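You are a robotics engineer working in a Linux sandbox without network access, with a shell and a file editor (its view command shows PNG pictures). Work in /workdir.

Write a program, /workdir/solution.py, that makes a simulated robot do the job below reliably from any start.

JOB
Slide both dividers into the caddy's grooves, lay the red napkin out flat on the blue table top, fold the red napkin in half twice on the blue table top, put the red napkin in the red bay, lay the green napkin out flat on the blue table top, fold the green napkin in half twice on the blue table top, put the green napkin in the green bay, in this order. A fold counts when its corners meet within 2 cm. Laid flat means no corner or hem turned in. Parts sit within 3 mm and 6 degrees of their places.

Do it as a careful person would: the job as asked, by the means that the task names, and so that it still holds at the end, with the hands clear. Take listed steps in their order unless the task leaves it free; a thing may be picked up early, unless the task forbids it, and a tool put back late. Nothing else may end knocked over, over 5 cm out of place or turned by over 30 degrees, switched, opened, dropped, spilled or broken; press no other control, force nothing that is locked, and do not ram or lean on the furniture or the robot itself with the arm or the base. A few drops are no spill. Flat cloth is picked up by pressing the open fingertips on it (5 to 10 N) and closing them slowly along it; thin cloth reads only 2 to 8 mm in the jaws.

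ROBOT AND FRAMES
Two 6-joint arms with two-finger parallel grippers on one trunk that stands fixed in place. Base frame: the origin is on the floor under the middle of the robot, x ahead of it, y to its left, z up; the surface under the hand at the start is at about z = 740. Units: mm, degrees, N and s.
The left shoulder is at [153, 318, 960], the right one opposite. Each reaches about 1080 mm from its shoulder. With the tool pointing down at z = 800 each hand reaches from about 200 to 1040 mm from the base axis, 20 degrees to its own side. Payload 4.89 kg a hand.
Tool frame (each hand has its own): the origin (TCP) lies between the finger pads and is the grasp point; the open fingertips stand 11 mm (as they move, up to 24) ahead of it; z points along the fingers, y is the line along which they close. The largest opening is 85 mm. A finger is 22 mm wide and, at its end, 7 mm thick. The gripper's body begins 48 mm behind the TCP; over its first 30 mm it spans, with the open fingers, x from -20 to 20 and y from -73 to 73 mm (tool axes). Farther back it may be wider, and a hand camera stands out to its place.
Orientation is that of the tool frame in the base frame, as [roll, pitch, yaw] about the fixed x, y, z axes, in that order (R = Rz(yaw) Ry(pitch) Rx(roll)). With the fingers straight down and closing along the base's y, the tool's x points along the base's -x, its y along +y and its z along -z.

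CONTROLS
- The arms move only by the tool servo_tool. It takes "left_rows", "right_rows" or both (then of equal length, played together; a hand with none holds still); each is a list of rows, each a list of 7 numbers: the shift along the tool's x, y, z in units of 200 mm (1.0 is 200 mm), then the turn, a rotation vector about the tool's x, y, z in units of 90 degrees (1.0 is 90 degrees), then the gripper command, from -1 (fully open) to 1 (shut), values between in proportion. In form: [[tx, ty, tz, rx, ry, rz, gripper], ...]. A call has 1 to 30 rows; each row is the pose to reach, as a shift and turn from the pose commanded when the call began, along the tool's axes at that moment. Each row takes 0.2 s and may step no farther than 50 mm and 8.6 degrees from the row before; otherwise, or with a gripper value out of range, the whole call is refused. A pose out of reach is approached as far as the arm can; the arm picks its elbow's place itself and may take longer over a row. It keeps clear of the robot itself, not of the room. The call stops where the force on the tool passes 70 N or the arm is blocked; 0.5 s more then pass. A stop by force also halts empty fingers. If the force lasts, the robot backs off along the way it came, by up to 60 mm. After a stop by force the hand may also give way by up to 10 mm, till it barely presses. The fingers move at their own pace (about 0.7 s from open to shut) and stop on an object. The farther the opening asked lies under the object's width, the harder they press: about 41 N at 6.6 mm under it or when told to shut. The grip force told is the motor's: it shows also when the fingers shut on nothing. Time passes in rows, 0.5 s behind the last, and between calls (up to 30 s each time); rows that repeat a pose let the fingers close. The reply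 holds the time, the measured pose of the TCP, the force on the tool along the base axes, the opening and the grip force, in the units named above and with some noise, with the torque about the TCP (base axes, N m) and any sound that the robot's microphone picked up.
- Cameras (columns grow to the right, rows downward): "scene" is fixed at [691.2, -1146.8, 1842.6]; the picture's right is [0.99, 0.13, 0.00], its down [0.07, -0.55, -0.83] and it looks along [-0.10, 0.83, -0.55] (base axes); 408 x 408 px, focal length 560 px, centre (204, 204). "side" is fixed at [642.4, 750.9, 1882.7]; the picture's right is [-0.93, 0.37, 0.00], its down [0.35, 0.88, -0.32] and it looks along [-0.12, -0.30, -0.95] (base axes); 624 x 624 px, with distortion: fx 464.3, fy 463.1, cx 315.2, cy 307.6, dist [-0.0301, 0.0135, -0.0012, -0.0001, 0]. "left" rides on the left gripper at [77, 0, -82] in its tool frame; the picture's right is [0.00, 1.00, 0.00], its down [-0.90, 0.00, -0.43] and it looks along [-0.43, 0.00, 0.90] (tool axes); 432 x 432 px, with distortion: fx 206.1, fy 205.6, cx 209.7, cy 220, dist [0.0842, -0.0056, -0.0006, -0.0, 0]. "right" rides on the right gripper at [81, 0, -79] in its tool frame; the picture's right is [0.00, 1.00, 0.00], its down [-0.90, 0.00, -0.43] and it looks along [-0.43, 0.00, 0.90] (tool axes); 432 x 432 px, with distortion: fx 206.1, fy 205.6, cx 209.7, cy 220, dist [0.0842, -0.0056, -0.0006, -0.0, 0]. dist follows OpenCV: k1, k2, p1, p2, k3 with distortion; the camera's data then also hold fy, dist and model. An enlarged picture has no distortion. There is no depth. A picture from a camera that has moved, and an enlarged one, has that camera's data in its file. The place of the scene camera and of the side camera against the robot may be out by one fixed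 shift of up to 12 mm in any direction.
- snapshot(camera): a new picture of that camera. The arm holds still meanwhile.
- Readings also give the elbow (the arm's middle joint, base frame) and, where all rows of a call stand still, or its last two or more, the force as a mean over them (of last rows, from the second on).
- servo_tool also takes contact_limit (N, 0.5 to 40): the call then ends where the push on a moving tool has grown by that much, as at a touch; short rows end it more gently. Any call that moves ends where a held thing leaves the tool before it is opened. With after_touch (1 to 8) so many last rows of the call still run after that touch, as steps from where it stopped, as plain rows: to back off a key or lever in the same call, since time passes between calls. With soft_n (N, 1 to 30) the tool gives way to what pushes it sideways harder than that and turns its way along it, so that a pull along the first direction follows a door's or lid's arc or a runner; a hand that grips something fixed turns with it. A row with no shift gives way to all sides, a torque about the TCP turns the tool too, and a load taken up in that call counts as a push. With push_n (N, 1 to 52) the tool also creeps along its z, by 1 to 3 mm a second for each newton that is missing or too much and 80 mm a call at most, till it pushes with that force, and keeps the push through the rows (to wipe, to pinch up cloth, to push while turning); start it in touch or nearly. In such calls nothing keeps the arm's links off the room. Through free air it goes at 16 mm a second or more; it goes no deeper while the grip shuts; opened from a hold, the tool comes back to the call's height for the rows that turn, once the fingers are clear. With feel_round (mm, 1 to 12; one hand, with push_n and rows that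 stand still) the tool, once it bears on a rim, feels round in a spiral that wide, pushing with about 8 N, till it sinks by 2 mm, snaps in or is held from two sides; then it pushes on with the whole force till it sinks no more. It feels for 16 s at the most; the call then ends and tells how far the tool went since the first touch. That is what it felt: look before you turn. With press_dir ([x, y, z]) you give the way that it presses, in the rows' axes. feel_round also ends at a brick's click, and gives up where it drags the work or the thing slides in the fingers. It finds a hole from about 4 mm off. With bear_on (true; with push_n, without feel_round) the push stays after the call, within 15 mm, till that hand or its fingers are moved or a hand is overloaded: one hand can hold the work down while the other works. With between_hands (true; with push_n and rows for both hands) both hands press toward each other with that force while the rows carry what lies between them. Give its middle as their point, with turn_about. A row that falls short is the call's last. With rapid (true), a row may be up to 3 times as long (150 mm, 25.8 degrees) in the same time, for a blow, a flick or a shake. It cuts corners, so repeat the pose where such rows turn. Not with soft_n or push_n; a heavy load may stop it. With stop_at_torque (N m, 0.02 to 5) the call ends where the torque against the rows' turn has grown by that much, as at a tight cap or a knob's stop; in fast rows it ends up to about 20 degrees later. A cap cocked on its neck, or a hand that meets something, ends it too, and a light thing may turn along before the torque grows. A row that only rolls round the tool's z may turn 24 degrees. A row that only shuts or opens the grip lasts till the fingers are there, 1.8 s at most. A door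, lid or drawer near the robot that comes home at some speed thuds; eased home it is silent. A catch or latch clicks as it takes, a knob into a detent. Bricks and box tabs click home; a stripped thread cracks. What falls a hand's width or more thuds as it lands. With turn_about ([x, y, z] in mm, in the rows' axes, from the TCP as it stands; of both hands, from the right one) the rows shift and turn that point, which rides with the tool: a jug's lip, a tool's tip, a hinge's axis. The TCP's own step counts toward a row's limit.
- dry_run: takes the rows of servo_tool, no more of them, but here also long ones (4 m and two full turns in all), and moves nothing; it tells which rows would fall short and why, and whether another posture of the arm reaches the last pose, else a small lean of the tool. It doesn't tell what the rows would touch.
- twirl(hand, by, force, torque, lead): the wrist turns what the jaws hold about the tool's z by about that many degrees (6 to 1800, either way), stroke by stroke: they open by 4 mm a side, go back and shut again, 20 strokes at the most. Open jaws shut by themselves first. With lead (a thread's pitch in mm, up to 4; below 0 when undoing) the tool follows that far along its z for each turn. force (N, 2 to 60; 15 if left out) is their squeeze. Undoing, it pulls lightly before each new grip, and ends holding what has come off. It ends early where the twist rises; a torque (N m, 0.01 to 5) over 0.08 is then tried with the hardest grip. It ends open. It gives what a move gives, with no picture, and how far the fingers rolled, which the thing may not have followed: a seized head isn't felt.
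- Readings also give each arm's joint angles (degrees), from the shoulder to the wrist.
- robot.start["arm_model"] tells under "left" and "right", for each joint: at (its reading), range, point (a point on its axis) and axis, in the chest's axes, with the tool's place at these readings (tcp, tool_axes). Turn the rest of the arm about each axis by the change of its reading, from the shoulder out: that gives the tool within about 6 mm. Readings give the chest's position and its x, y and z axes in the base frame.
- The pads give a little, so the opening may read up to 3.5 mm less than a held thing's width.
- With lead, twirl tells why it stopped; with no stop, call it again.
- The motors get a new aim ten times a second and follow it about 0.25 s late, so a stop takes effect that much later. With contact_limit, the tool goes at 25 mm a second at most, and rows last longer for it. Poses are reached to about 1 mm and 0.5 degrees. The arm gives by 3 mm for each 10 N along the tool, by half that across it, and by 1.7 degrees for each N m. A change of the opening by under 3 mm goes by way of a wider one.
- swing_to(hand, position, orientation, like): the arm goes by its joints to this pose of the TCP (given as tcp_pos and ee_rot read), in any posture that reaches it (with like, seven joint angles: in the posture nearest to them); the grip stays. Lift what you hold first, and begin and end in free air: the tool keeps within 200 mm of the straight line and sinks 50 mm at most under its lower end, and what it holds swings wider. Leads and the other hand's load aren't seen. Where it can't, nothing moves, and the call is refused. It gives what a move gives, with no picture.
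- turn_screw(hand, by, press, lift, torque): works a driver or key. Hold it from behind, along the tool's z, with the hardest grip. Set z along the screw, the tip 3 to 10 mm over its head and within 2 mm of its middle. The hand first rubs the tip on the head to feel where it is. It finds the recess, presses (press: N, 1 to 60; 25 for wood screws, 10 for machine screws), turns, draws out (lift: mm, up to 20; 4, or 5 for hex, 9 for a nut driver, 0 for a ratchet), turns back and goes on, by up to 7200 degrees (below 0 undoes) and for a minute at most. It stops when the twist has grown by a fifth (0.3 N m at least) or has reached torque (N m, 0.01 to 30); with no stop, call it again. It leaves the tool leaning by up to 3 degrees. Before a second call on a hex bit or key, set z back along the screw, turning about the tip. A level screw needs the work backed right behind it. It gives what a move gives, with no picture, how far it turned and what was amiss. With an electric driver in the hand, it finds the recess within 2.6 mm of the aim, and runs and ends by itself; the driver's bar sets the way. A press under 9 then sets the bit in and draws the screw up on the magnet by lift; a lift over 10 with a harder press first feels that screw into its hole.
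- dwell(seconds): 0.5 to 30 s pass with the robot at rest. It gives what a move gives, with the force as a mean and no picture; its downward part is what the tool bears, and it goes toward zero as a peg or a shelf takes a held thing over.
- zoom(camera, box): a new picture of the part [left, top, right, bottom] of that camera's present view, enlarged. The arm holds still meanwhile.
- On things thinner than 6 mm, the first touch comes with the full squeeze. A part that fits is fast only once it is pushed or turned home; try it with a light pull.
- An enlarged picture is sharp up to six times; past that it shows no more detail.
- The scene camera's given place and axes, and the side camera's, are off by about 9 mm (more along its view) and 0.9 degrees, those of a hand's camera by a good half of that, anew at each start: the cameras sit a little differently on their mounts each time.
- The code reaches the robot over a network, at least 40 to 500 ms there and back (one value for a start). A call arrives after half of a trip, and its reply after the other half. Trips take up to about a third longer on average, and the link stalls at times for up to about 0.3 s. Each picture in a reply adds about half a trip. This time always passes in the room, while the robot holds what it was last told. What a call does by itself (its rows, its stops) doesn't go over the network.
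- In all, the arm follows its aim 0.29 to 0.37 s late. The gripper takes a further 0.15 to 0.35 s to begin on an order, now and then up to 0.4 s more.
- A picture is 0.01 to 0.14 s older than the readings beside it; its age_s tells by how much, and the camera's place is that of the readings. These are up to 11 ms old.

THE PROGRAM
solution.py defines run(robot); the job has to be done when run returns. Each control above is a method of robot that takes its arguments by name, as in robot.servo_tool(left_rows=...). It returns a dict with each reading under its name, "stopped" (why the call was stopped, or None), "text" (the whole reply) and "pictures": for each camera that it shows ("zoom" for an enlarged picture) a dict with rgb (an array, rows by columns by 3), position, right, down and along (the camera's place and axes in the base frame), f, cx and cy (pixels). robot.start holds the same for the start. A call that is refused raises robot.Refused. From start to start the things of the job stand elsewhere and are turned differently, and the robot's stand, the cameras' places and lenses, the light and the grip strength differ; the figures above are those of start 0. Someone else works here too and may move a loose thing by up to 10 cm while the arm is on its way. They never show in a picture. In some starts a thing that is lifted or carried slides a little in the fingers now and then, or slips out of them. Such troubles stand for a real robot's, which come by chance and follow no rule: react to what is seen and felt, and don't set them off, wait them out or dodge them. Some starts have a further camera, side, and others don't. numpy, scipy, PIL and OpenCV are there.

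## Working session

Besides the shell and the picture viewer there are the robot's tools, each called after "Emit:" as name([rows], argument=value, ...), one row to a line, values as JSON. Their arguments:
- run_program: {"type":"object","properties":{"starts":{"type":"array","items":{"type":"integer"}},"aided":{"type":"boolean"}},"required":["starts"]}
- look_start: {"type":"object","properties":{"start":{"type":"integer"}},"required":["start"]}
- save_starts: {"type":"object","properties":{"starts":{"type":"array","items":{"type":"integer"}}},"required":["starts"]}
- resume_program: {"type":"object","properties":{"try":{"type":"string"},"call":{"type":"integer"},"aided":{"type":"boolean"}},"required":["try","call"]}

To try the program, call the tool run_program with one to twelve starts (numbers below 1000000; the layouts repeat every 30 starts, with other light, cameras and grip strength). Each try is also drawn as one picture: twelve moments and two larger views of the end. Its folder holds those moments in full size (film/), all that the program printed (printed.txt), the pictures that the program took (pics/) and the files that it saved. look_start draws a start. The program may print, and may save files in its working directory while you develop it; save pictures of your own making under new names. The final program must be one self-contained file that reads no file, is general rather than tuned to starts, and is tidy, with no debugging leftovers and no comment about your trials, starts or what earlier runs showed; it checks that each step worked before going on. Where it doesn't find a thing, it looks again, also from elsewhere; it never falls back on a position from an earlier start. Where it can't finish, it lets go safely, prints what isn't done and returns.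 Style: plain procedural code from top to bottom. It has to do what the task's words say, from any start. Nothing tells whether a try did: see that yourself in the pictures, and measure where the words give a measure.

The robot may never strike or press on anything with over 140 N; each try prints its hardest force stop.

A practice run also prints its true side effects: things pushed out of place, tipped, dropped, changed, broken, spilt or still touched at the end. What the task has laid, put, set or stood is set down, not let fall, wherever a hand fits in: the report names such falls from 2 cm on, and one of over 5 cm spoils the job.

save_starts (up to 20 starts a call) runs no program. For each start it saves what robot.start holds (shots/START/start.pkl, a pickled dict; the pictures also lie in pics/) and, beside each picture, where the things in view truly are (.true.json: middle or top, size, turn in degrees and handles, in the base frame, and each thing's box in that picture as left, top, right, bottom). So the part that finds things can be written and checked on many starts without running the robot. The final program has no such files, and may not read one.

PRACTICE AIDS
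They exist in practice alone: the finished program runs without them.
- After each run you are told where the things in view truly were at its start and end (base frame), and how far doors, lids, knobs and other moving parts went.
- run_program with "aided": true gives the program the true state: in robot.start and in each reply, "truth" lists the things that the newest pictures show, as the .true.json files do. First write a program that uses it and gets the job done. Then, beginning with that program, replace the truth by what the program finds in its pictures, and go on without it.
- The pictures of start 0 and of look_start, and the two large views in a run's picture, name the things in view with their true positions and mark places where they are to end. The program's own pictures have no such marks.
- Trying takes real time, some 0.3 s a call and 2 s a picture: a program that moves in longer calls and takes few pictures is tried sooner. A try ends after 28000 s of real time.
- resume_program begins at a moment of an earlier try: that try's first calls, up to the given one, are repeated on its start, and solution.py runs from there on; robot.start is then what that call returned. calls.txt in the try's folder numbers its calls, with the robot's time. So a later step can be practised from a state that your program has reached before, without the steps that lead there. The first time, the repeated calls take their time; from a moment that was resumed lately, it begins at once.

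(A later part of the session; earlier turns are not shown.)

Emit:
run_program(starts=[0,1,2,3,4,5,6,7,8,9,10,11], aided=true)

```text
start 0: the program ran to its end; ended at 123 s after 74 calls; force stops 0; side effects: none; picture: runs/033_start0/film.png
truly, at the start (base frame, mm): divider middle [576.0, 360.0, 766.0], turned -58.0 degrees; divider middle [692.0, 323.0, 766.0], turned -92.0 degrees; red napkin middle [475.0, 701.0, 759.0], its own corners [[462.0, 781.0, 741.0], [390.0, 681.0, 764.0], [434.0, 593.0, 741.0], [567.0, 773.0, 741.0]], 31% lying open; blue table top top [608.0, 380.0, 740.0], turned -90.0 degrees; red bay top [463.0, 45.0, 746.0], turned -90.0 degrees; green napkin middle [695.0, 690.0, 757.0], its own corners [[692.0, 796.0, 759.0], [682.0, 703.0, 741.0], [690.0, 562.0, 741.0], [730.0, 737.0, 741.0]], 25% lying open; green bay top [715.0, 45.0, 746.0], turned -90.0 degrees; table caddy middle [589.0, 45.0, 762.0], turned -90.0 degrees
truly, at the end (base frame, mm): divider middle [567.0, 44.0, 772.0], turned -90.0 degrees; divider middle [612.0, 44.0, 772.0], turned -90.0 degrees; red napkin middle [475.0, 701.0, 759.0], its own corners [[462.0, 781.0, 741.0], [390.0, 681.0, 764.0], [434.0, 593.0, 741.0], [567.0, 773.0, 741.0]], 31% lying open; blue table top top [608.0, 380.0, 740.0], turned -90.0 degrees; red bay top [463.0, 45.0, 746.0], turned -90.0 degrees; green napkin middle [695.0, 690.0, 757.0], its own corners [[692.0, 796.0, 759.0], [682.0, 703.0, 741.0], [690.0, 562.0, 741.0], [730.0, 737.0, 741.0]], 25% lying open; green bay top [715.0, 45.0, 746.0], turned -90.0 degrees
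truly, parts that move: light switch rocker turns from -7 (shut) to 7 (open) degrees: 7 at the start, 7 to 7 on the way, 7 at the end
red True
green True

start 1: the program ran to its end; ended at 149 s after 74 calls; force stops 0; side effects: none; picture: runs/033_start1/film.png
truly, at the start (base frame, mm): divider middle [560.0, 298.0, 766.0], turned -110.0 degrees; divider middle [648.0, 346.0, 766.0], turned -101.0 degrees; red napkin middle [475.0, 701.0, 759.0], its own corners [[462.0, 781.0, 741.0], [390.0, 681.0, 764.0], [434.0, 593.0, 741.0], [567.0, 773.0, 741.0]], 31% lying open; blue table top top [608.0, 380.0, 740.0], turned -90.0 degrees; red bay top [463.0, 45.0, 746.0], turned -90.0 degrees; green napkin middle [695.0, 690.0, 757.0], its own corners [[692.0, 796.0, 759.0], [682.0, 703.0, 741.0], [690.0, 562.0, 741.0], [730.0, 737.0, 741.0]], 25% lying open; green bay top [715.0, 45.0, 746.0], turned -90.0 degrees; table caddy middle [589.0, 45.0, 762.0], turned -90.0 degrees
truly, at the end (base frame, mm): divider middle [566.0, 45.0, 772.0], turned -90.0 degrees; divider middle [612.0, 44.0, 772.0], turned -90.0 degrees; red napkin middle [475.0, 701.0, 759.0], its own corners [[462.0, 781.0, 741.0], [390.0, 681.0, 764.0], [434.0, 593.0, 741.0], [567.0, 773.0, 741.0]], 31% lying open; blue table top top [608.0, 380.0, 740.0], turned -90.0 degrees; red bay top [463.0, 45.0, 746.0], turned -90.0 degrees; green napkin middle [695.0, 690.0, 757.0], its own corners [[692.0, 796.0, 759.0], [682.0, 703.0, 741.0], [690.0, 562.0, 741.0], [730.0, 737.0, 741.0]], 25% lying open; green bay top [715.0, 45.0, 746.0], turned -90.0 degrees
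truly, parts that move: light switch rocker turns from -7 (shut) to 7 (open) degrees: 7 at the start, 7 to 7 on the way, 7 at the end
red True
green True

start 2: the program ran to its end; ended at 200 s after 129 calls; force stops 0; side effects: none; picture: runs/033_start2/film.png
truly, at the start (base frame, mm): divider middle [545.0, 345.0, 766.0], turned -118.0 degrees; divider middle [686.0, 343.0, 766.0], turned -81.0 degrees; red napkin middle [475.0, 701.0, 759.0], its own corners [[462.0, 781.0, 741.0], [390.0, 681.0, 764.0], [434.0, 593.0, 741.0], [567.0, 773.0, 741.0]], 31% lying open; blue table top top [608.0, 380.0, 740.0], turned -90.0 degrees; red bay top [463.0, 45.0, 746.0], turned -90.0 degrees; green napkin middle [695.0, 690.0, 757.0], its own corners [[692.0, 796.0, 759.0], [682.0, 703.0, 741.0], [690.0, 562.0, 741.0], [730.0, 737.0, 741.0]], 25% lying open; green bay top [715.0, 45.0, 746.0], turned -90.0 degrees; table caddy middle [589.0, 45.0, 762.0], turned -90.0 degrees; light switch rocker middle [884.0, -200.0, 1143.0], turned to 7.0 degrees (shut -7.0, open 7.0)
truly, at the end (base frame, mm): divider middle [511.0, 363.0, 745.0], turned -115.0 degrees; divider middle [612.0, 45.0, 772.0], turned -90.0 degrees; red napkin middle [475.0, 701.0, 759.0], its own corners [[462.0, 781.0, 741.0], [390.0, 681.0, 764.0], [434.0, 593.0, 741.0], [567.0, 773.0, 741.0]], 31% lying open; blue table top top [608.0, 380.0, 740.0], turned -90.0 degrees; red bay top [464.0, 45.0, 746.0], turned -90.0 degrees; green napkin middle [695.0, 690.0, 757.0], its own corners [[692.0, 796.0, 759.0], [682.0, 703.0, 741.0], [690.0, 562.0, 741.0], [730.0, 737.0, 741.0]], 25% lying open; green bay top [716.0, 45.0, 746.0], turned -90.0 degrees
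truly, parts that move: light switch rocker turns from -7 (shut) to 7 (open) degrees: 7 at the start, 7 to 7 on the way, 7 at the end
   STOP 71.7 stopped in row 2 (left hand): the held thing left the tool; the commanded pose is now the measured one | 
red False
green True

start 3: the program ran to its end; ended at 119 s after 74 calls; force stops 1, the hardest at 70 N; side effects: none; picture: runs/033_start3/film.png
truly, at the start (base frame, mm): divider middle [570.0, 296.0, 766.0], turned -76.0 degrees; divider middle [693.0, 315.0, 766.0], turned -80.0 degrees; red napkin middle [475.0, 701.0, 759.0], its own corners [[462.0, 781.0, 741.0], [390.0, 681.0, 764.0], [434.0, 593.0, 741.0], [567.0, 773.0, 741.0]], 31% lying open; blue table top top [608.0, 380.0, 740.0], turned -90.0 degrees; red bay top [463.0, 45.0, 746.0], turned -90.0 degrees; green napkin middle [695.0, 690.0, 757.0], its own corners [[692.0, 796.0, 759.0], [682.0, 703.0, 741.0], [690.0, 562.0, 741.0], [730.0, 737.0, 741.0]], 25% lying open; green bay top [715.0, 45.0, 746.0], turned -90.0 degrees; table caddy middle [589.0, 45.0, 762.0], turned -90.0 degrees
truly, at the end (base frame, mm): divider middle [566.0, 46.0, 772.0], turned -90.0 degrees; divider middle [611.0, 44.0, 772.0], turned -90.0 degrees; red napkin middle [475.0, 701.0, 759.0], its own corners [[462.0, 781.0, 741.0], [390.0, 681.0, 764.0], [434.0, 593.0, 741.0], [567.0, 773.0, 741.0]], 31% lying open; blue table top top [608.0, 380.0, 740.0], turned -90.0 degrees; red bay top [463.0, 45.0, 746.0], turned -90.0 degrees; green napkin middle [695.0, 690.0, 757.0], its own corners [[692.0, 796.0, 759.0], [682.0, 703.0, 741.0], [690.0, 562.0, 741.0], [730.0, 737.0, 741.0]], 25% lying open; green bay top [715.0, 45.0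, 746.0], turned -90.0 degrees
truly, parts that move: light switch rocker turns from -7 (shut) to 7 (open) degrees: 7 at the start, 7 to 7 on the way, 7 at the end
   STOP 10.7 stopped in row 11 (left hand): the force on the tool passed its limit at 70 N (the readings are from after the stop); the commanded pose is now the measured one | stops so far: 1, the hardest at 70 N
red True
green True

start 4: the program ran to its end; ended at 138 s after 80 calls; force stops 0; side effects: none; picture: runs/033_start4/film.png
truly, at the start (base frame, mm): divider middle [560.0, 312.0, 766.0], turned -92.0 degrees; divider middle [656.0, 281.0, 766.0], turned -73.0 degrees; red napkin middle [475.0, 701.0, 759.0], its own corners [[462.0, 781.0, 741.0], [390.0, 681.0, 764.0], [434.0, 593.0, 741.0], [567.0, 773.0, 741.0]], 31% lying open; blue table top top [608.0, 380.0, 740.0], turned -90.0 degrees; red bay top [463.0, 45.0, 746.0], turned -90.0 degrees; green napkin middle [695.0, 690.0, 757.0], its own corners [[692.0, 796.0, 759.0], [682.0, 703.0, 741.0], [690.0, 562.0, 741.0], [730.0, 737.0, 741.0]], 25% lying open; green bay top [715.0, 45.0, 746.0], turned -90.0 degrees; table caddy middle [589.0, 45.0, 762.0], turned -90.0 degrees; light switch rocker middle [884.0, -200.0, 1143.0], turned to 7.0 degrees (shut -7.0, open 7.0)
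truly, at the end (base frame, mm): divider middle [566.0, 45.0, 772.0], turned -90.0 degrees; divider middle [611.0, 45.0, 772.0], turned -90.0 degrees; red napkin middle [475.0, 701.0, 759.0], its own corners [[462.0, 781.0, 741.0], [390.0, 681.0, 764.0], [434.0, 593.0, 741.0], [567.0, 773.0, 741.0]], 31% lying open; blue table top top [608.0, 380.0, 740.0], turned -90.0 degrees; red bay top [463.0, 45.0, 746.0], turned -90.0 degrees; green napkin middle [695.0, 690.0, 757.0], its own corners [[692.0, 796.0, 759.0], [682.0, 703.0, 741.0], [690.0, 562.0, 741.0], [730.0, 737.0, 741.0]], 25% lying open; green bay top [715.0, 45.0, 746.0], turned -90.0 degrees
truly, parts that move: light switch rocker turns from -7 (shut) to 7 (open) degrees: 7 at the start, 7 to 7 on the way, 7 at the end
red True
green True

start 5: the program ran to its end; ended at 125 s after 74 calls; force stops 0; side effects: none; picture: runs/033_start5/film.png
truly, at the start (base frame, mm): divider middle [575.0, 300.0, 766.0], turned -101.0 degrees; divider middle [643.0, 330.0, 766.0], turned -97.0 degrees; red napkin middle [475.0, 701.0, 759.0], its own corners [[462.0, 781.0, 741.0], [390.0, 681.0, 764.0], [434.0, 593.0, 741.0], [567.0, 773.0, 741.0]], 31% lying open; blue table top top [608.0, 380.0, 740.0], turned -90.0 degrees; red bay top [463.0, 45.0, 746.0], turned -90.0 degrees; green napkin middle [695.0, 690.0, 757.0], its own corners [[692.0, 796.0, 759.0], [682.0, 703.0, 741.0], [690.0, 562.0, 741.0], [730.0, 737.0, 741.0]], 25% lying open; green bay top [715.0, 45.0, 746.0], turned -90.0 degrees; table caddy middle [589.0, 45.0, 762.0], turned -90.0 degrees
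truly, at the end (base frame, mm): divider middle [567.0, 45.0, 772.0], turned -90.0 degrees; divider middle [612.0, 45.0, 772.0], turned -90.0 degrees; red napkin middle [475.0, 701.0, 759.0], its own corners [[462.0, 781.0, 741.0], [390.0, 681.0, 764.0], [434.0, 593.0, 741.0], [567.0, 773.0, 741.0]], 31% lying open; blue table top top [608.0, 380.0, 740.0], turned -90.0 degrees; red bay top [463.0, 45.0, 746.0], turned -90.0 degrees; green napkin middle [695.0, 690.0, 757.0], its own corners [[692.0, 796.0, 759.0], [682.0, 703.0, 741.0], [690.0, 562.0, 741.0], [730.0, 737.0, 741.0]], 25% lying open; green bay top [715.0, 45.0, 746.0], turned -90.0 degrees
truly, parts that move: light switch rocker turns from -7 (shut) to 7 (open) degrees: 7 at the start, 7 to 7 on the way, 7 at the end
red True
green True

start 6: the program ran to its end; ended at 127 s after 74 calls; force stops 0; side effects: none; picture: runs/033_start6/film.png
truly, at the start (base frame, mm): divider middle [605.0, 295.0, 766.0], turned -92.0 degrees; divider middle [694.0, 288.0, 766.0], turned -66.0 degrees; red napkin middle [475.0, 701.0, 759.0], its own corners [[462.0, 781.0, 741.0], [390.0, 681.0, 764.0], [434.0, 593.0, 741.0], [567.0, 773.0, 741.0]], 31% lying open; blue table top top [608.0, 380.0, 740.0], turned -90.0 degrees; red bay top [463.0, 45.0, 746.0], turned -90.0 degrees; green napkin middle [695.0, 690.0, 757.0], its own corners [[692.0, 796.0, 759.0], [682.0, 703.0, 741.0], [690.0, 562.0, 741.0], [730.0, 737.0, 741.0]], 25% lying open; green bay top [715.0, 45.0, 746.0], turned -90.0 degrees; table caddy middle [589.0, 45.0, 762.0], turned -90.0 degrees
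truly, at the end (base frame, mm): divider middle [566.0, 46.0, 772.0], turned -90.0 degrees; divider middle [611.0, 45.0, 772.0], turned -90.0 degrees; red napkin middle [475.0, 701.0, 759.0], its own corners [[462.0, 781.0, 741.0], [390.0, 681.0, 764.0], [434.0, 593.0, 741.0], [567.0, 773.0, 741.0]], 31% lying open; blue table top top [608.0, 380.0, 740.0], turned -90.0 degrees; red bay top [463.0, 45.0, 746.0], turned -90.0 degrees; green napkin middle [695.0, 690.0, 757.0], its own corners [[692.0, 796.0, 759.0], [682.0, 703.0, 741.0], [690.0, 562.0, 741.0], [730.0, 737.0, 741.0]], 25% lying open; green bay top [715.0, 45.0, 746.0], turned -90.0 degrees
truly, parts that move: light switch rocker turns from -7 (shut) to 7 (open) degrees: 7 at the start, 7 to 7 on the way, 7 at the end
red True
green True

start 7: the program ran to its end; ended at 151 s after 92 calls; force stops 0; side effects: none; picture: runs/033_start7/film.png
truly, at the start (base frame, mm): divider middle [596.0, 352.0, 766.0], turned -74.0 degrees; divider middle [678.0, 350.0, 766.0], turned -108.0 degrees; red napkin middle [474.0, 701.0, 759.0], its own corners [[462.0, 781.0, 741.0], [390.0, 682.0, 764.0], [434.0, 594.0, 741.0], [567.0, 773.0, 741.0]], 31% lying open; blue table top top [608.0, 380.0, 740.0], turned -90.0 degrees; red bay top [463.0, 45.0, 746.0], turned -90.0 degrees; green napkin middle [695.0, 691.0, 757.0], its own corners [[692.0, 796.0, 759.0], [681.0, 703.0, 741.0], [689.0, 562.0, 741.0], [729.0, 737.0, 741.0]], 25% lying open; green bay top [715.0, 45.0, 746.0], turned -90.0 degrees; table caddy middle [589.0, 45.0, 762.0], turned -90.0 degrees
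truly, at the end (base frame, mm): divider middle [569.0, 46.0, 772.0], turned -90.0 degrees; divider middle [612.0, 45.0, 772.0], turned -90.0 degrees; red napkin middle [474.0, 701.0, 759.0], its own corners [[462.0, 781.0, 741.0], [390.0, 682.0, 764.0], [434.0, 594.0, 741.0], [567.0, 773.0, 741.0]], 31% lying open; blue table top top [608.0, 380.0, 740.0], turned -90.0 degrees; red bay top [464.0, 45.0, 746.0], turned -90.0 degrees; green napkin middle [695.0, 691.0, 757.0], its own corners [[692.0, 796.0, 759.0], [681.0, 703.0, 741.0], [689.0, 562.0, 741.0], [729.0, 737.0, 741.0]], 25% lying open; green bay top [716.0, 45.0, 746.0], turned -90.0 degrees
red True
green True

start 8: the program ran to its end; ended at 145 s after 74 calls; force stops 0; side effects: none; picture: runs/033_start8/film.png
truly, at the start (base frame, mm): divider middle [588.0, 304.0, 766.0], turned -89.0 degrees; divider middle [694.0, 321.0, 766.0], turned -110.0 degrees; red napkin middle [475.0, 701.0, 759.0], its own corners [[462.0, 781.0, 741.0], [390.0, 681.0, 764.0], [434.0, 593.0, 741.0], [567.0, 773.0, 741.0]], 31% lying open; blue table top top [608.0, 380.0, 740.0], turned -90.0 degrees; red bay top [463.0, 45.0, 746.0], turned -90.0 degrees; green napkin middle [695.0, 690.0, 757.0], its own corners [[692.0, 796.0, 759.0], [682.0, 703.0, 741.0], [690.0, 562.0, 741.0], [730.0, 737.0, 741.0]], 25% lying open; green bay top [715.0, 45.0, 746.0], turned -90.0 degrees; table caddy middle [589.0, 45.0, 762.0], turned -90.0 degrees
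truly, at the end (base frame, mm): divider middle [567.0, 45.0, 772.0], turned -90.0 degrees; divider middle [611.0, 44.0, 772.0], turned -90.0 degrees; red napkin middle [475.0, 701.0, 759.0], its own corners [[462.0, 781.0, 741.0], [390.0, 681.0, 764.0], [434.0, 593.0, 741.0], [567.0, 773.0, 741.0]], 31% lying open; blue table top top [608.0, 380.0, 740.0], turned -90.0 degrees; red bay top [463.0, 45.0, 746.0], turned -90.0 degrees; green napkin middle [695.0, 690.0, 757.0], its own corners [[692.0, 796.0, 759.0], [682.0, 703.0, 741.0], [690.0, 562.0, 741.0], [730.0, 737.0, 741.0]], 25% lying open; green bay top [715.0, 45.0, 746.0], turned -90.0 degrees
truly, parts that move: light switch rocker turns from -7 (shut) to 7 (open) degrees: 7 at the start, 7 to 7 on the way, 7 at the end
red True
green True

start 9: the program ran to its end; ended at 508 s after 348 calls; force stops 0; side effects: caddy was pushed out of place; picture: runs/033_start9/film.png
truly, at the start (base frame, mm): divider middle [600.0, 283.0, 766.0], turned -87.0 degrees; divider middle [685.0, 369.0, 766.0], turned -78.0 degrees; red napkin middle [475.0, 701.0, 759.0], its own corners [[462.0, 781.0, 741.0], [390.0, 681.0, 764.0], [434.0, 593.0, 741.0], [567.0, 773.0, 741.0]], 31% lying open; blue table top top [608.0, 380.0, 740.0], turned -90.0 degrees; red bay top [463.0, 45.0, 746.0], turned -90.0 degrees; green napkin middle [695.0, 690.0, 757.0], its own corners [[692.0, 796.0, 759.0], [682.0, 703.0, 741.0], [690.0, 562.0, 741.0], [730.0, 737.0, 741.0]], 25% lying open; green bay top [715.0, 45.0, 746.0], turned -90.0 degrees; table caddy middle [589.0, 45.0, 762.0], turned -90.0 degrees
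truly, at the end (base frame, mm): divider middle [639.0, 294.0, 751.0], turned -78.0 degrees; divider middle [618.0, 297.0, 761.0], turned -71.0 degrees; red napkin middle [475.0, 701.0, 759.0], its own corners [[462.0, 781.0, 741.0], [390.0, 681.0, 764.0], [434.0, 593.0, 741.0], [567.0, 773.0, 741.0]], 31% lying open; blue table top top [608.0, 380.0, 740.0], turned -90.0 degrees; red bay top [501.0, 338.0, 746.0], turned -107.0 degrees; green napkin middle [695.0, 690.0, 757.0], its own corners [[692.0, 796.0, 759.0], [682.0, 703.0, 741.0], [690.0, 562.0, 741.0], [730.0, 737.0, 741.0]], 25% lying open; green bay top [742.0, 263.0, 746.0], turned -107.0 degrees
   STOP 111.8 stopped in row 9 (left hand): the held thing left the tool; the commanded pose is now the measured one | 
   STOP 265.9 stopped in row 1 (left hand): the held thing left the tool; the commanded pose is now the measured one | 
red False
green False

start 10: the program ran to its end; ended at 374 s after 241 calls; force stops 0; side effects: none; picture: runs/033_start10/film.png
truly, at the start (base frame, mm): divider middle [619.0, 331.0, 766.0], turned -93.0 degrees; divider middle [549.0, 410.0, 766.0], turned -113.0 degrees; red napkin middle [475.0, 701.0, 759.0], its own corners [[462.0, 781.0, 741.0], [390.0, 681.0, 764.0], [434.0, 593.0, 741.0], [567.0, 773.0, 741.0]], 31% lying open; blue table top top [608.0, 380.0, 740.0], turned -90.0 degrees; red bay top [463.0, 45.0, 746.0], turned -90.0 degrees; green napkin middle [695.0, 690.0, 757.0], its own corners [[692.0, 796.0, 759.0], [682.0, 703.0, 741.0], [690.0, 562.0, 741.0], [730.0, 737.0, 741.0]], 25% lying open; green bay top [715.0, 45.0, 746.0], turned -90.0 degrees; table caddy middle [589.0, 45.0, 762.0], turned -90.0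 degrees; light switch rocker middle [884.0, -200.0, 1143.0], turned to 7.0 degrees (shut -7.0, open 7.0)
truly, at the end (base frame, mm): divider middle [611.0, 47.0, 772.0], turned -90.0 degrees; divider middle [562.0, 402.0, 745.0], turned -113.0 degrees; red napkin middle [475.0, 701.0, 759.0], its own corners [[462.0, 781.0, 741.0], [390.0, 681.0, 764.0], [434.0, 593.0, 741.0], [567.0, 773.0, 741.0]], 31% lying open; blue table top top [608.0, 380.0, 740.0], turned -90.0 degrees; red bay top [463.0, 46.0, 746.0], turned -90.0 degrees; green napkin middle [695.0, 690.0, 757.0], its own corners [[692.0, 796.0, 759.0], [682.0, 703.0, 741.0], [690.0, 562.0, 741.0], [730.0, 737.0, 741.0]], 25% lying open; green bay top [715.0, 47.0, 746.0], turned -90.0 degrees
truly, parts that move: light switch rocker turns from -7 (shut) to 7 (open) degrees: 7 at the start, 7 to 7 on the way, 7 at the end
   STOP 158.4 stopped in row 1 (left hand): the held thing left the tool; the commanded pose is now the measured one | 
red False
green True

start 11: the program ran to its end; ended at 148 s after 80 calls; force stops 0; side effects: none; picture: runs/033_start11/film.png
truly, at the start (base frame, mm): divider middle [574.0, 327.0, 766.0], turned -83.0 degrees; divider middle [662.0, 330.0, 766.0], turned -112.0 degrees; red napkin middle [475.0, 701.0, 759.0], its own corners [[462.0, 781.0, 741.0], [390.0, 681.0, 764.0], [434.0, 593.0, 741.0], [567.0, 773.0, 741.0]], 31% lying open; blue table top top [608.0, 380.0, 740.0], turned -90.0 degrees; red bay top [463.0, 45.0, 746.0], turned -90.0 degrees; green napkin middle [695.0, 690.0, 757.0], its own corners [[692.0, 796.0, 759.0], [682.0, 703.0, 741.0], [690.0, 562.0, 741.0], [730.0, 737.0, 741.0]], 25% lying open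; green bay top [715.0, 45.0, 746.0], turned -90.0 degrees; table caddy middle [589.0, 45.0, 762.0], turned -90.0 degrees
truly, at the end (base frame, mm): divider middle [567.0, 45.0, 772.0], turned -90.0 degrees; divider middle [611.0, 45.0, 772.0], turned -90.0 degrees; red napkin middle [475.0, 701.0, 759.0], its own corners [[462.0, 781.0, 741.0], [390.0, 681.0, 764.0], [434.0, 593.0, 741.0], [567.0, 773.0, 741.0]], 31% lying open; blue table top top [608.0, 380.0, 740.0], turned -90.0 degrees; red bay top [463.0, 45.0, 746.0], turned -90.0 degrees; green napkin middle [695.0, 690.0, 757.0], its own corners [[692.0, 796.0, 759.0], [682.0, 703.0, 741.0], [690.0, 562.0, 741.0], [730.0, 737.0, 741.0]], 25% lying open; green bay top [715.0, 45.0, 746.0], turned -90.0 degrees
truly, parts that move: light switch rocker turns from -7 (shut) to 7 (open) degrees: 7 at the start, 7 to 7 on the way, 7 at the end
red True
   STOP 130.9 stopped in row 2 (left hand): the held thing left the tool; the commanded pose is now the measured one | 
green False
```

```bash
cd /workdir; for s in 0 1 2 3 4 5 6 7 8 9 10 11; do echo "== $s"; cut -c1-250 runs/033_start$s/log.txt | grep -v fitted; done
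```

```text
== 0
53 [75] bearings True {('error', 'left'): [-1.75, 0.2, -8.58, 0.04, 0.1, 0.68], ('error', 'right'): [-1.33, 11.7, 6.0, 0.16, -0.12, -0.14], 'z': 740.0, 'table': [[328.0, -82.0], [892.0, 848.0]], 'caddy': [589.53, 46.32, 746.0, -0.18]}
68 [103] divider [576.56 360.72 -58.3 ] 0.24
      truth [([576.0, 360.0, 842.0], -59.0, 0), ([692.0, 323.0, 766.0], -92.0, 0)] tcp [576.2 360.7 865.2] [-58.3   0.    0.    0. ]
84 [133] sits red stopped in row 7 (left hand): the force on the tool changed by as much as was asked; the commanded pose now lies on the row's line, as far along as the tool got -0.3
103 [160] divider [693.33 324.04 -92.48] -0.76
      truth [([567.0, 44.0, 772.0], -90.0, 0), ([693.0, 324.0, 841.0], -92.0, 0)] tcp [692.8 324.2 864.6] [-92.48   0.     0.     0.  ]
118 [185] sits green stopped in row 7 (left hand): the force on the tool changed by as much as was asked; the commanded pose now lies on the row's line, as far along as the tool got -0.3
== 1
62 [87] bearings True {('error', 'left'): [-0.68, -1.63, -12.11, -0.17, 0.25, -0.09], ('error', 'right'): [-2.13, -2.55, -12.97, -0.44, 0.27, -0.34], 'z': 740.1, 'table': [[325.0, -76.0], [892.0, 848.0]], 'caddy': [589.56, 45.45, 746.1, -0.01]}
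83 [115] divider [ 560.71  298.01 -109.69] -0.53
      truth [([561.0, 299.0, 840.0], -110.0, 0), ([648.0, 346.0, 766.0], -101.0, 0)] tcp [560.3 298.9 863.4] [-109.69    0.      0.      0.  ]
101 [143] sits red stopped in row 7 (left hand): the force on the tool changed by as much as was asked; the commanded pose now lies on the row's line, as far along as the tool got -0.4
125 [176] divider [ 648.3   347.06 -101.4 ] -0.69
      truth [([566.0, 45.0, 772.0], -90.0, 0), ([648.0, 347.0, 842.0], -102.0, 0)] tcp [648.  347.3 865.6] [-101.4    0.     0.     0. ]
143 [207] sits green stopped in row 7 (left hand): the force on the tool changed by as much as was asked; the commanded pose now lies on the row's line, as far along as the tool got -0.4
== 2
53 [79] bearings True {('error', 'left'): [4.79, -2.22, 1.23, -0.55, 0.5, -0.41], ('error', 'right'): [-4.75, -2.14, -3.25, -0.46, 0.17, -0.5], 'z': 739.7, 'table': [[313.0, -100.0], [889.0, 851.0]], 'caddy': [588.71, 45.61, 745.7, -0.1]}
71 [106] divider [ 546.18  345.03 -117.73] -0.8
      truth [([510.0, 364.0, 746.0], -115.0, 89), ([686.0, 343.0, 766.0], -81.0, 0)] tcp [544.1 343.7 865.3] [-117.73    0.      0.      0.  ]
86 [128] divider None None
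      truth [([511.0, 363.0, 745.0], -115.0, 90), ([686.0, 343.0, 766.0], -81.0, 0)] tcp [530.2 354.  985. ] [-114.62    0.      0.     85.  ]
109 [158] divider [ 541.75  379.47 -114.9 ] None
      truth [([511.0, 363.0, 745.0], -115.0, 90), ([686.0, 343.0, 766.0], -81.0, 0)] tcp [538.9 379.8 895.2] [-114.9    0.     0.    40. ]
123 [181] divider None None
      truth [([511.0, 363.0, 745.0], -115.0, 90), ([686.0, 343.0, 766.0], -81.0, 0)] tcp [527.1 355.  983.9] [-114.62    0.      0.     85.  ]
138 [205] divider None None
      truth [([511.0, 363.0, 745.0], -115.0, 90), ([686.0, 343.0, 766.0], -81.0, 0)] tcp [541.5 378.8 983.5] [-114.85    0.      0.     85.  ]
160 [236] divider [ 541.71  379.58 -114.89] None
      truth [([511.0, 363.0, 745.0], -115.0, 90), ([686.0, 343.0, 766.0], -81.0, 0)] tcp [541.8 378.  896.6] [-114.89    0.      0.     40.  ]
179 [262] divider [686.29 343.97 -81.42] 0.62
      truth [([511.0, 363.0, 745.0], -115.0, 90), ([685.0, 345.0, 841.0], -81.0, 0)] tcp [685.1 346.8 863.5] [-81.42   0.     0.     0.  ]
194 [289] sits green stopped in row 7 (left hand): the force on the tool changed by as much as was asked; the commanded pose now lies on the row's line, as far along as the tool got 0.0
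== 3
50 [69] bearings True {('error', 'left'): [1.66, 1.74, -0.87, -0.28, -0.36, -0.02], ('error', 'right'): [-0.58, 3.55, -4.77, -0.43, 0.11, -0.21], 'z': 740.7, 'table': [[316.0, -79.0], [889.0, 860.0]], 'caddy': [588.69, 45.5, 746.7, 0.07]}
66 [98] divider [570.27 295.91 -75.82] 0.61
      truth [([571.0, 295.0, 842.0], -76.0, 0), ([693.0, 315.0, 766.0], -80.0, 0)] tcp [570.8 295.6 866.6] [-75.82   0.     0.     0.  ]
81 [127] sits red stopped in row 7 (left hand): the force on the tool changed by as much as was asked; the commanded pose now lies on the row's line, as far along as the tool got -0.8
99 [155] divider [693.42 315.86 -80.07] -0.49
      truth [([566.0, 46.0, 772.0], -90.0, 0), ([694.0, 314.0, 842.0], -80.0, 0)] tcp [693.8 314.4 866.1] [-80.07   0.     0.     0.  ]
114 [180] sits green stopped in row 7 (left hand): the force on the tool changed by as much as was asked; the commanded pose now lies on the row's line, as far along as the tool got -0.9
== 4
55 [80] bearings True {('error', 'left'): [0.58, -4.9, -5.12, 0.37, -0.13, -0.13], ('error', 'right'): [-3.31, -3.21, -16.82, 0.11, -0.23, -0.45], 'z': 739.9, 'table': [[331.0, -85.0], [904.0, 857.0]], 'caddy': [588.46, 45.06, 745.9, -0.13]}
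73 [107] divider [560.43 312.99 -92.21] 0.02
      truth [([560.0, 312.0, 840.0], -92.0, 0), ([656.0, 281.0, 766.0], -73.0, 0)] tcp [560.3 313.  863.9] [-92.21   0.     0.     0.  ]
89 [132] sits red stopped in row 7 (left hand): the force on the tool changed by as much as was asked; the commanded pose now lies on the row's line, as far along as the tool got -0.3
110 [160] divider [655.83 283.09 -72.78] -0.1
      truth [([566.0, 45.0, 772.0], -90.0, 0), ([655.0, 281.0, 842.0], -73.0, 0)] tcp [654.1 282.3 865.4] [-72.78   0.     0.     0.  ]
119 [178] caught green 37.5 53.34 3 0
      truth [([566.0, 45.0, 772.0], -90.0, 0), ([612.0, 43.0, 811.0], -90.0, 0)] tcp [612.7  45.  833.9] [-90.3  -0.   -0.3   0. ]
132 [200] sits green stopped in row 7 (left hand): the force on the tool changed by as much as was asked; the commanded pose now lies on the row's line, as far along as the tool got 0.0
== 5
52 [77] bearings True {('error', 'left'): [2.19, -3.89, 2.73, 0.06, -0.13, -0.67], ('error', 'right'): [1.09, 0.26, 6.56, -0.2, -0.08, -0.42], 'z': 739.9, 'table': [[322.0, -91.0], [904.0, 866.0]], 'caddy': [588.23, 45.11, 745.9, 0.05]}
70 [108] divider [ 575.07  300.11 -100.59] -0.78
      truth [([575.0, 299.0, 841.0], -101.0, 0), ([643.0, 330.0, 766.0], -97.0, 0)] tcp [574.8 299.3 864.8] [-100.59    0.      0.      0.  ]
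85 [137] sits red stopped in row 7 (left hand): the force on the tool changed by as much as was asked; the commanded pose now lies on the row's line, as far along as the tool got -0.0
105 [166] divider [643.33 330.38 -97.33] -0.45
      truth [([567.0, 45.0, 772.0], -90.0, 0), ([643.0, 331.0, 841.0], -98.0, 0)] tcp [643.3 330.8 864.6] [-97.33   0.     0.     0.  ]
120 [194] sits green stopped in row 7 (left hand): the force on the tool changed by as much as was asked; the commanded pose now lies on the row's line, as far along as the tool got 0.0
== 6
53 [77] bearings True {('error', 'left'): [2.74, -1.4, 7.81, -0.05, -0.36, -0.11], ('error', 'right'): [-0.09, 2.2, 2.89, -0.55, -0.05, 0.23], 'z': 740.0, 'table': [[316.0, -91.0], [898.0, 869.0]], 'caddy': [589.17, 43.93, 746.0, 0.01]}
70 [105] divider [604.51 294.   -91.93] -0.1
      truth [([605.0, 295.0, 841.0], -92.0, 0), ([694.0, 288.0, 766.0], -66.0, 0)] tcp [604.6 294.4 865.3] [-91.93   0.     0.     0.  ]
86 [131] sits red stopped in row 7 (left hand): the force on the tool changed by as much as was asked; the commanded pose now lies on the row's line, as far along as the tool got -0.4
106 [159] divider [693.79 287.99 -66.06] -0.05
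      truth [([566.0, 46.0, 772.0], -90.0, 0), ([693.0, 288.0, 841.0], -66.0, 0)] tcp [693.4 287.8 864.4] [-66.06   0.     0.     0.  ]
122 [186] sits green stopped in row 7 (left hand): the force on the tool changed by as much as was asked; the commanded pose now lies on the row's line, as far along as the tool got -0.3
== 7
56 [77] bearings True {('error', 'left'): [-0.49, 0.73, -3.73, -0.03, 0.24, 0.04], ('error', 'right'): [0.08, 0.34, 7.02, -0.37, -0.09, 0.09], 'z': 739.7, 'table': [[322.0, -85.0], [892.0, 848.0]], 'caddy': [589.8, 43.83, 745.7, -0.06]}
74 [108] divider [595.59 351.75 -74.31] 0.8
      truth [([594.0, 350.0, 841.0], -74.0, 0), ([678.0, 350.0, 766.0], -108.0, 0)] tcp [594.4 350.7 863.8] [-74.31   0.     0.     0.  ]
83 [128] caught red 34.7 0.0 3 0
      truth [([567.0, 43.0, 808.0], -90.0, 4), ([678.0, 350.0, 766.0], -108.0, 0)] tcp [567.4  43.5 830.8] [-90.   -0.1   0.1   0. ]
96 [150] sits red stopped in row 7 (left hand): the force on the tool changed by as much as was asked; the commanded pose now lies on the row's line, as far along as the tool got 0.3
117 [179] divider [ 679.54  349.91 -108.51] -0.47
      truth [([569.0, 46.0, 772.0], -90.0, 0), ([682.0, 348.0, 843.0], -108.0, 1)] tcp [681.8 348.1 866.3] [-108.51    0.      0.      0.  ]
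126 [198] caught green 37.5 16.67 3 0
      truth [([569.0, 46.0, 772.0], -90.0, 0), ([616.0, 44.0, 810.0], -90.0, 1)] tcp [616.1  44.2 833.2] [-89.8   0.1  -0.4   0. ]
133 [210] caught green 36.5 -50.0 3 1.2
      truth [([569.0, 46.0, 772.0], -90.0, 0), ([616.0, 44.0, 809.0], -90.0, 0)] tcp [615.9  44.  832.3] [-89.8   0.2  -0.1   0. ]
146 [231] sits green stopped in row 7 (left hand): the force on the tool changed by as much as was asked; the commanded pose now lies on the row's line, as far along as the tool got 0.2
== 8
61 [89] bearings True {('error', 'left'): [-1.34, -0.28, -2.37, -0.07, 0.41, -0.04], ('error', 'right'): [-2.64, -1.63, -0.51, -0.23, 0.3, 0.74], 'z': 740.0, 'table': [[319.0, -94.0], [895.0, 851.0]], 'caddy': [589.06, 45.9, 746.0, -0.04]}
80 [115] divider [587.69 304.38 -88.56] -0.07
      truth [([587.0, 303.0, 840.0], -89.0, 0), ([694.0, 321.0, 766.0], -110.0, 0)] tcp [587.  303.5 864.7] [-88.56   0.     0.     0.  ]
98 [142] sits red stopped in row 7 (left hand): the force on the tool changed by as much as was asked; the commanded pose now lies on the row's line, as far along as the tool got -0.1
121 [176] divider [ 695.    321.37 -109.74] 0.06
      truth [([567.0, 45.0, 772.0], -90.0, 0), ([694.0, 320.0, 841.0], -110.0, 0)] tcp [694.9 321.3 864.1] [-109.74    0.      0.      0.  ]
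139 [207] sits green stopped in row 7 (left hand): the force on the tool changed by as much as was asked; the commanded pose now lies on the row's line, as far along as the tool got -0.1
== 9
54 [77] bearings True {('error', 'left'): [-1.41, 1.2, 0.94, 0.23, -0.14, -0.41], ('error', 'right'): [-0.35, 1.76, -0.52, 0.2, -0.45, -0.14], 'z': 739.9, 'table': [[322.0, -76.0], [901.0, 866.0]], 'caddy': [589.47, 45.66, 745.9, -0.01]}
75 [114] divider [599.78 289.69 -86.71] 0.14
      truth [([599.0, 284.0, 841.0], -87.0, 0), ([685.0, 369.0, 766.0], -78.0, 0)] tcp [598.6 289.9 865.6] [-86.71   0.     0.     0.  ]
89 [142] sits red stopped in row 3 (left hand): the force on the tool changed by as much as was asked; the commanded pose now lies on the row's line, as far along as the tool got 21.1
109 [172] divider [685.37 368.88 -77.67] -0.23
      truth [([566.0, 37.0, 792.0], -90.0, 12), ([686.0, 369.0, 842.0], -78.0, 0)] tcp [686.3 368.8 866.2] [-77.67   0.     0.     0.  ]
131 [205] divider [659.44 295.3  -80.62] 0.4
      truth [([566.0, 37.0, 792.0], -90.0, 12), ([660.0, 296.0, 840.0], -81.0, 0)] tcp [659.4 296.1 864.4] [-80.62   0.     0.     0.  ]
140 [225] caught red 44.8 6.68 3 0
      truth [([565.0, 37.0, 792.0], -89.0, 12), ([565.0, 47.0, 843.0], -90.0, 12)] tcp [564.9  45.8 840.7] [-90.    0.4  -0.2   0. ]
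147 [240] caught red 44.8 3.33 3 1.2
      truth [([569.0, 37.0, 792.0], -89.0, 12), ([569.0, 47.0, 843.0], -90.0, 12)] tcp [569.1  45.6 840.7] [-90.1   0.4  -0.2   0. ]
154 [254] caught red 44.6 -6.66 3 -1.2
      truth [([564.0, 38.0, 792.0], -89.0, 12), ([565.0, 48.0, 843.0], -90.0, 12)] tcp [564.3  46.6 840.5] [-90.    0.4  -0.1   0. ]
161 [270] caught red 44.6 3.34 3 2.4
      truth [([569.0, 37.0, 792.0], -89.0, 12), ([569.0, 47.0, 843.0], -90.0, 12)] tcp [569.2  46.1 840.5] [-90.    0.4  -0.1   0. ]
168 [285] caught red 44.9 -13.34 3 -2.4
      truth [([563.0, 35.0, 792.0], -89.0, 12), ([563.0, 46.0, 843.0], -90.0, 12)] tcp [563.5  44.7 840.8] [-90.    0.3  -0.1   0. ]
174 [299] caught red 44.7 -6.68 3 3.6
      truth [([569.0, 37.0, 792.0], -89.0, 12), ([570.0, 48.0, 843.0], -90.0, 12)] tcp [569.5  46.3 840.5] [-90.    0.4  -0.1   0. ]
181 [314] caught red 44.5 10.01 3 -3.6
      truth [([563.0, 37.0, 792.0], -89.0, 12), ([563.0, 47.0, 843.0], -90.0, 12)] tcp [562.6  46.  840.7] [-90.    0.4  -0.1   0. ]
204 [360] divider None None
      truth [([611.0, 147.0, 771.0], -71.0, 95), ([660.0, 301.0, 796.0], -80.0, 19)] tcp [663.3 285.  984.3] [-76.6   0.    0.   85. ]
227 [394] divider [664.55 286.53 -76.88] -0.37
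      truth [([611.0, 147.0, 771.0], -71.0, 95), ([660.0, 304.0, 839.0], -77.0, 34)] tcp [664.  285.8 865.7] [-76.88   0.     0.     0.  ]
265 [460] divider [760.98 372.04 -15.62] 0.19
      truth [([643.0, 296.0, 751.0], -77.0, 90), ([659.0, 300.0, 782.0], -77.0, 0)] tcp [760.6 371.8 864. ] [-15.62   0.     0.     0.  ]
289 [490] divider [762.33 370.19 -15.83] -0.5
      truth [([650.0, 297.0, 801.0], -77.0, 79), ([646.0, 296.0, 830.0], -77.0, 44)] tcp [763.6 370.1 866. ] [-15.83   0.     0.     0.  ]
331 [564] divider [760.53 370.82 -16.21] -0.53
      truth [([647.0, 297.0, 799.0], -78.0, 80), ([625.0, 300.0, 805.0], -71.0, 100)] tcp [759.8 369.  862.8] [-16.21   0.     0.     0.  ]
367 [629] divider [761.66 369.8  -16.05] -0.49
      truth [([647.0, 297.0, 800.0], -78.0, 80), ([625.0, 300.0, 807.0], -71.0, 100)] tcp [761.3 369.8 863.9] [-16.05   0.     0.     0.  ]
408 [703] divider [762.07 369.27 -16.31] 0.38
      truth [([648.0, 296.0, 801.0], -78.0, 79), ([626.0, 299.0, 807.0], -71.0, 100)] tcp [761.6 368.6 864.9] [-16.31   0.     0.     0.  ]
452 [779] divider [759.26 368.83 -16.66] 0.83
      truth [([647.0, 296.0, 800.0], -78.0, 80), ([624.0, 299.0, 806.0], -71.0, 100)] tcp [757.8 368.1 864.7] [-16.66   0.     0.     0.  ]
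487 [846] divider [761.37 366.04 -16.71] -0.3
      truth [([646.0, 295.0, 801.0], -78.0, 79), ([623.0, 297.0, 807.0], -71.0, 101)] tcp [760.3 365.8 865.8] [-16.71   0.     0.     0.  ]
== 10
55 [80] bearings True {('error', 'left'): [-2.18, -4.03, 6.27, -0.1, -0.23, 0.41], ('error', 'right'): [1.45, -3.64, -2.77, -0.35, 0.28, 0.14], 'z': 740.0, 'table': [[319.0, -91.0], [898.0, 869.0]], 'caddy': [588.69, 43.69, 746.0, 0.03]}
74 [107] divider [ 548.01  410.11 -113.5 ] -1.06
      truth [([619.0, 331.0, 766.0], -93.0, 0), ([549.0, 411.0, 842.0], -113.0, 0)] tcp [548.2 410.3 865.4] [-113.5    0.     0.     0. ]
84 [124] caught red 35.0 -6.68 3 0
      truth [([619.0, 331.0, 766.0], -93.0, 0), ([566.0, 44.0, 808.0], -90.0, 1)] tcp [566.1  42.9 831.2] [-90.4   0.    0.1   0. ]
91 [135] caught red 34.8 -20.0 3 1.2
      truth [([619.0, 331.0, 766.0], -93.0, 0), ([566.0, 44.0, 808.0], -90.0, 2)] tcp [566.3  43.5 831. ] [-90.4  -0.1   0.1   0. ]
98 [147] caught red 36.1 29.99 3 -1.2
      truth [([619.0, 331.0, 766.0], -93.0, 0), ([564.0, 45.0, 809.0], -90.0, 1)] tcp [564.7  43.6 832.3] [-89.9  -0.5   0.5   0. ]
105 [159] caught red 34.6 6.67 3 2.4
      truth [([619.0, 331.0, 766.0], -93.0, 0), ([568.0, 44.0, 808.0], -90.0, 1)] tcp [568.1  42.5 831.3] [-90.4  -0.5   0.5   0. ]
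112 [171] caught red 35.7 23.35 3 -2.4
      truth [([619.0, 331.0, 766.0], -93.0, 0), ([563.0, 45.0, 809.0], -90.0, 1)] tcp [563.4  43.  832.3] [-89.9  -0.4   0.3   0. ]
119 [182] caught red 34.9 -3.3 3 3.6
      truth [([619.0, 331.0, 766.0], -93.0, 0), ([569.0, 45.0, 808.0], -91.0, 1)] tcp [569.4  43.3 831.2] [-90.6   -0.5    0.31   0.  ]
125 [194] caught red 36.7 9.98 3 -3.6
      truth [([619.0, 331.0, 766.0], -93.0, 0), ([562.0, 46.0, 810.0], -90.0, 1)] tcp [562.4  44.3 832.7] [-90.   -0.4   0.3   0. ]
157 [241] divider [ 547.52  409.94 -113.45] -0.84
      truth [([619.0, 331.0, 766.0], -93.0, 0), ([562.0, 402.0, 745.0], -113.0, 90)] tcp [545.9 410.3 865. ] [-113.45    0.      0.      0.  ]
184 [277] divider [ 578.67  390.57 -113.14] None
      truth [([619.0, 331.0, 766.0], -93.0, 0), ([562.0, 402.0, 745.0], -113.0, 90)] tcp [577.6 390.3 895.4] [-113.14    0.      0.     40.  ]
206 [311] divider [ 578.63  390.57 -113.13] None
      truth [([619.0, 331.0, 766.0], -93.0, 0), ([562.0, 402.0, 745.0], -113.0, 90)] tcp [579.6 392.  895. ] [-113.13    0.      0.     40.  ]
229 [344] divider [ 579.2   390.58 -113.13] None
      truth [([619.0, 331.0, 766.0], -93.0, 0), ([562.0, 402.0, 745.0], -113.0, 90)] tcp [578.6 390.  896.8] [-113.13    0.      0.     40.  ]
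251 [367] divider [ 578.39  390.7  -113.15] None
      truth [([619.0, 331.0, 766.0], -93.0, 0), ([562.0, 402.0, 745.0], -113.0, 90)] tcp [577.9 391.2 895.3] [-113.15    0.      0.     40.  ]
272 [393] divider [618.86 331.12 -92.99] -0.21
      truth [([620.0, 331.0, 841.0], -93.0, 0), ([562.0, 402.0, 745.0], -113.0, 90)] tcp [619.6 330.7 864.1] [-92.99   0.     0.     0.  ]
282 [410] caught green 25.2 10.0 3 0
      truth [([611.0, 41.0, 792.0], -90.0, 12), ([562.0, 402.0, 745.0], -113.0, 90)] tcp [611.2  43.3 821.2] [-90.    0.1  -0.5   0. ]
289 [421] caught green 25.0 -13.33 3 1.2
      truth [([612.0, 43.0, 791.0], -90.0, 12), ([562.0, 402.0, 745.0], -113.0, 90)] tcp [611.6  44.7 821. ] [-89.9   0.1  -0.5   0. ]
296 [432] caught green 25.2 3.28 3 -1.2
      truth [([610.0, 42.0, 791.0], -90.0, 12), ([562.0, 402.0, 745.0], -113.0, 90)] tcp [609.7  43.8 821.2] [-90.1  -0.   -0.3   0. ]
302 [445] caught green 25.3 13.32 3 2.4
      truth [([614.0, 41.0, 792.0], -91.0, 12), ([562.0, 402.0, 745.0], -113.0, 90)] tcp [614.   42.8 821.4] [-90.5    0.39  -0.6    0.  ]
309 [455] caught green 25.2 -13.34 3 -2.4
      truth [([610.0, 43.0, 791.0], -90.0, 12), ([562.0, 402.0, 745.0], -113.0, 90)] tcp [609.6  45.5 821. ] [-89.9   0.3  -0.7   0. ]
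317 [466] caught green 25.4 3.33 3 3.6
      truth [([615.0, 43.0, 792.0], -90.0, 12), ([562.0, 402.0, 745.0], -113.0, 90)] tcp [614.2  44.5 821.7] [-90.1   0.4  -0.8   0. ]
324 [478] caught green 25.3 -3.32 3 -3.6
      truth [([607.0, 42.0, 792.0], -90.0, 12), ([562.0, 402.0, 745.0], -113.0, 90)] tcp [606.7  44.5 821.3] [-90.1   0.4  -0.8   0. ]
352 [516] divider [620.   329.63 -93.21] 0.66
      truth [([621.0, 329.0, 839.0], -93.0, 0), ([562.0, 402.0, 745.0], -113.0, 90)] tcp [620.6 329.3 865.9] [-93.21   0.     0.     0.  ]
368 [542] sits green stopped in row 7 (left hand): the force on the tool changed by as much as was asked; the commanded pose now lies on the row's line, as far along as the tool got -0.2
== 11
59 [85] bearings True {('error', 'left'): [1.23, 1.56, 6.55, 0.04, -0.07, 0.27], ('error', 'right'): [-2.13, -4.52, -14.42, 0.53, -0.46, 0.01], 'z': 739.8, 'table': [[316.0, -88.0], [895.0, 860.0]], 'caddy': [589.33, 44.46, 745.8, -0.08]}
79 [118] divider [573.9  327.19 -83.44] -0.62
      truth [([574.0, 327.0, 840.0], -84.0, 0), ([662.0, 330.0, 766.0], -112.0, 0)] tcp [573.9 326.7 863.5] [-83.44   0.     0.     0.  ]
97 [151] sits red stopped in row 7 (left hand): the force on the tool changed by as much as was asked; the commanded pose now lies on the row's line, as far along as the tool got -0.0
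120 [182] divider [ 662.46  329.52 -112.08] -0.19
      truth [([567.0, 45.0, 772.0], -90.0, 0), ([661.0, 329.0, 840.0], -112.0, 0)] tcp [660.9 329.5 863.7] [-112.08    0.      0.      0.  ]
```

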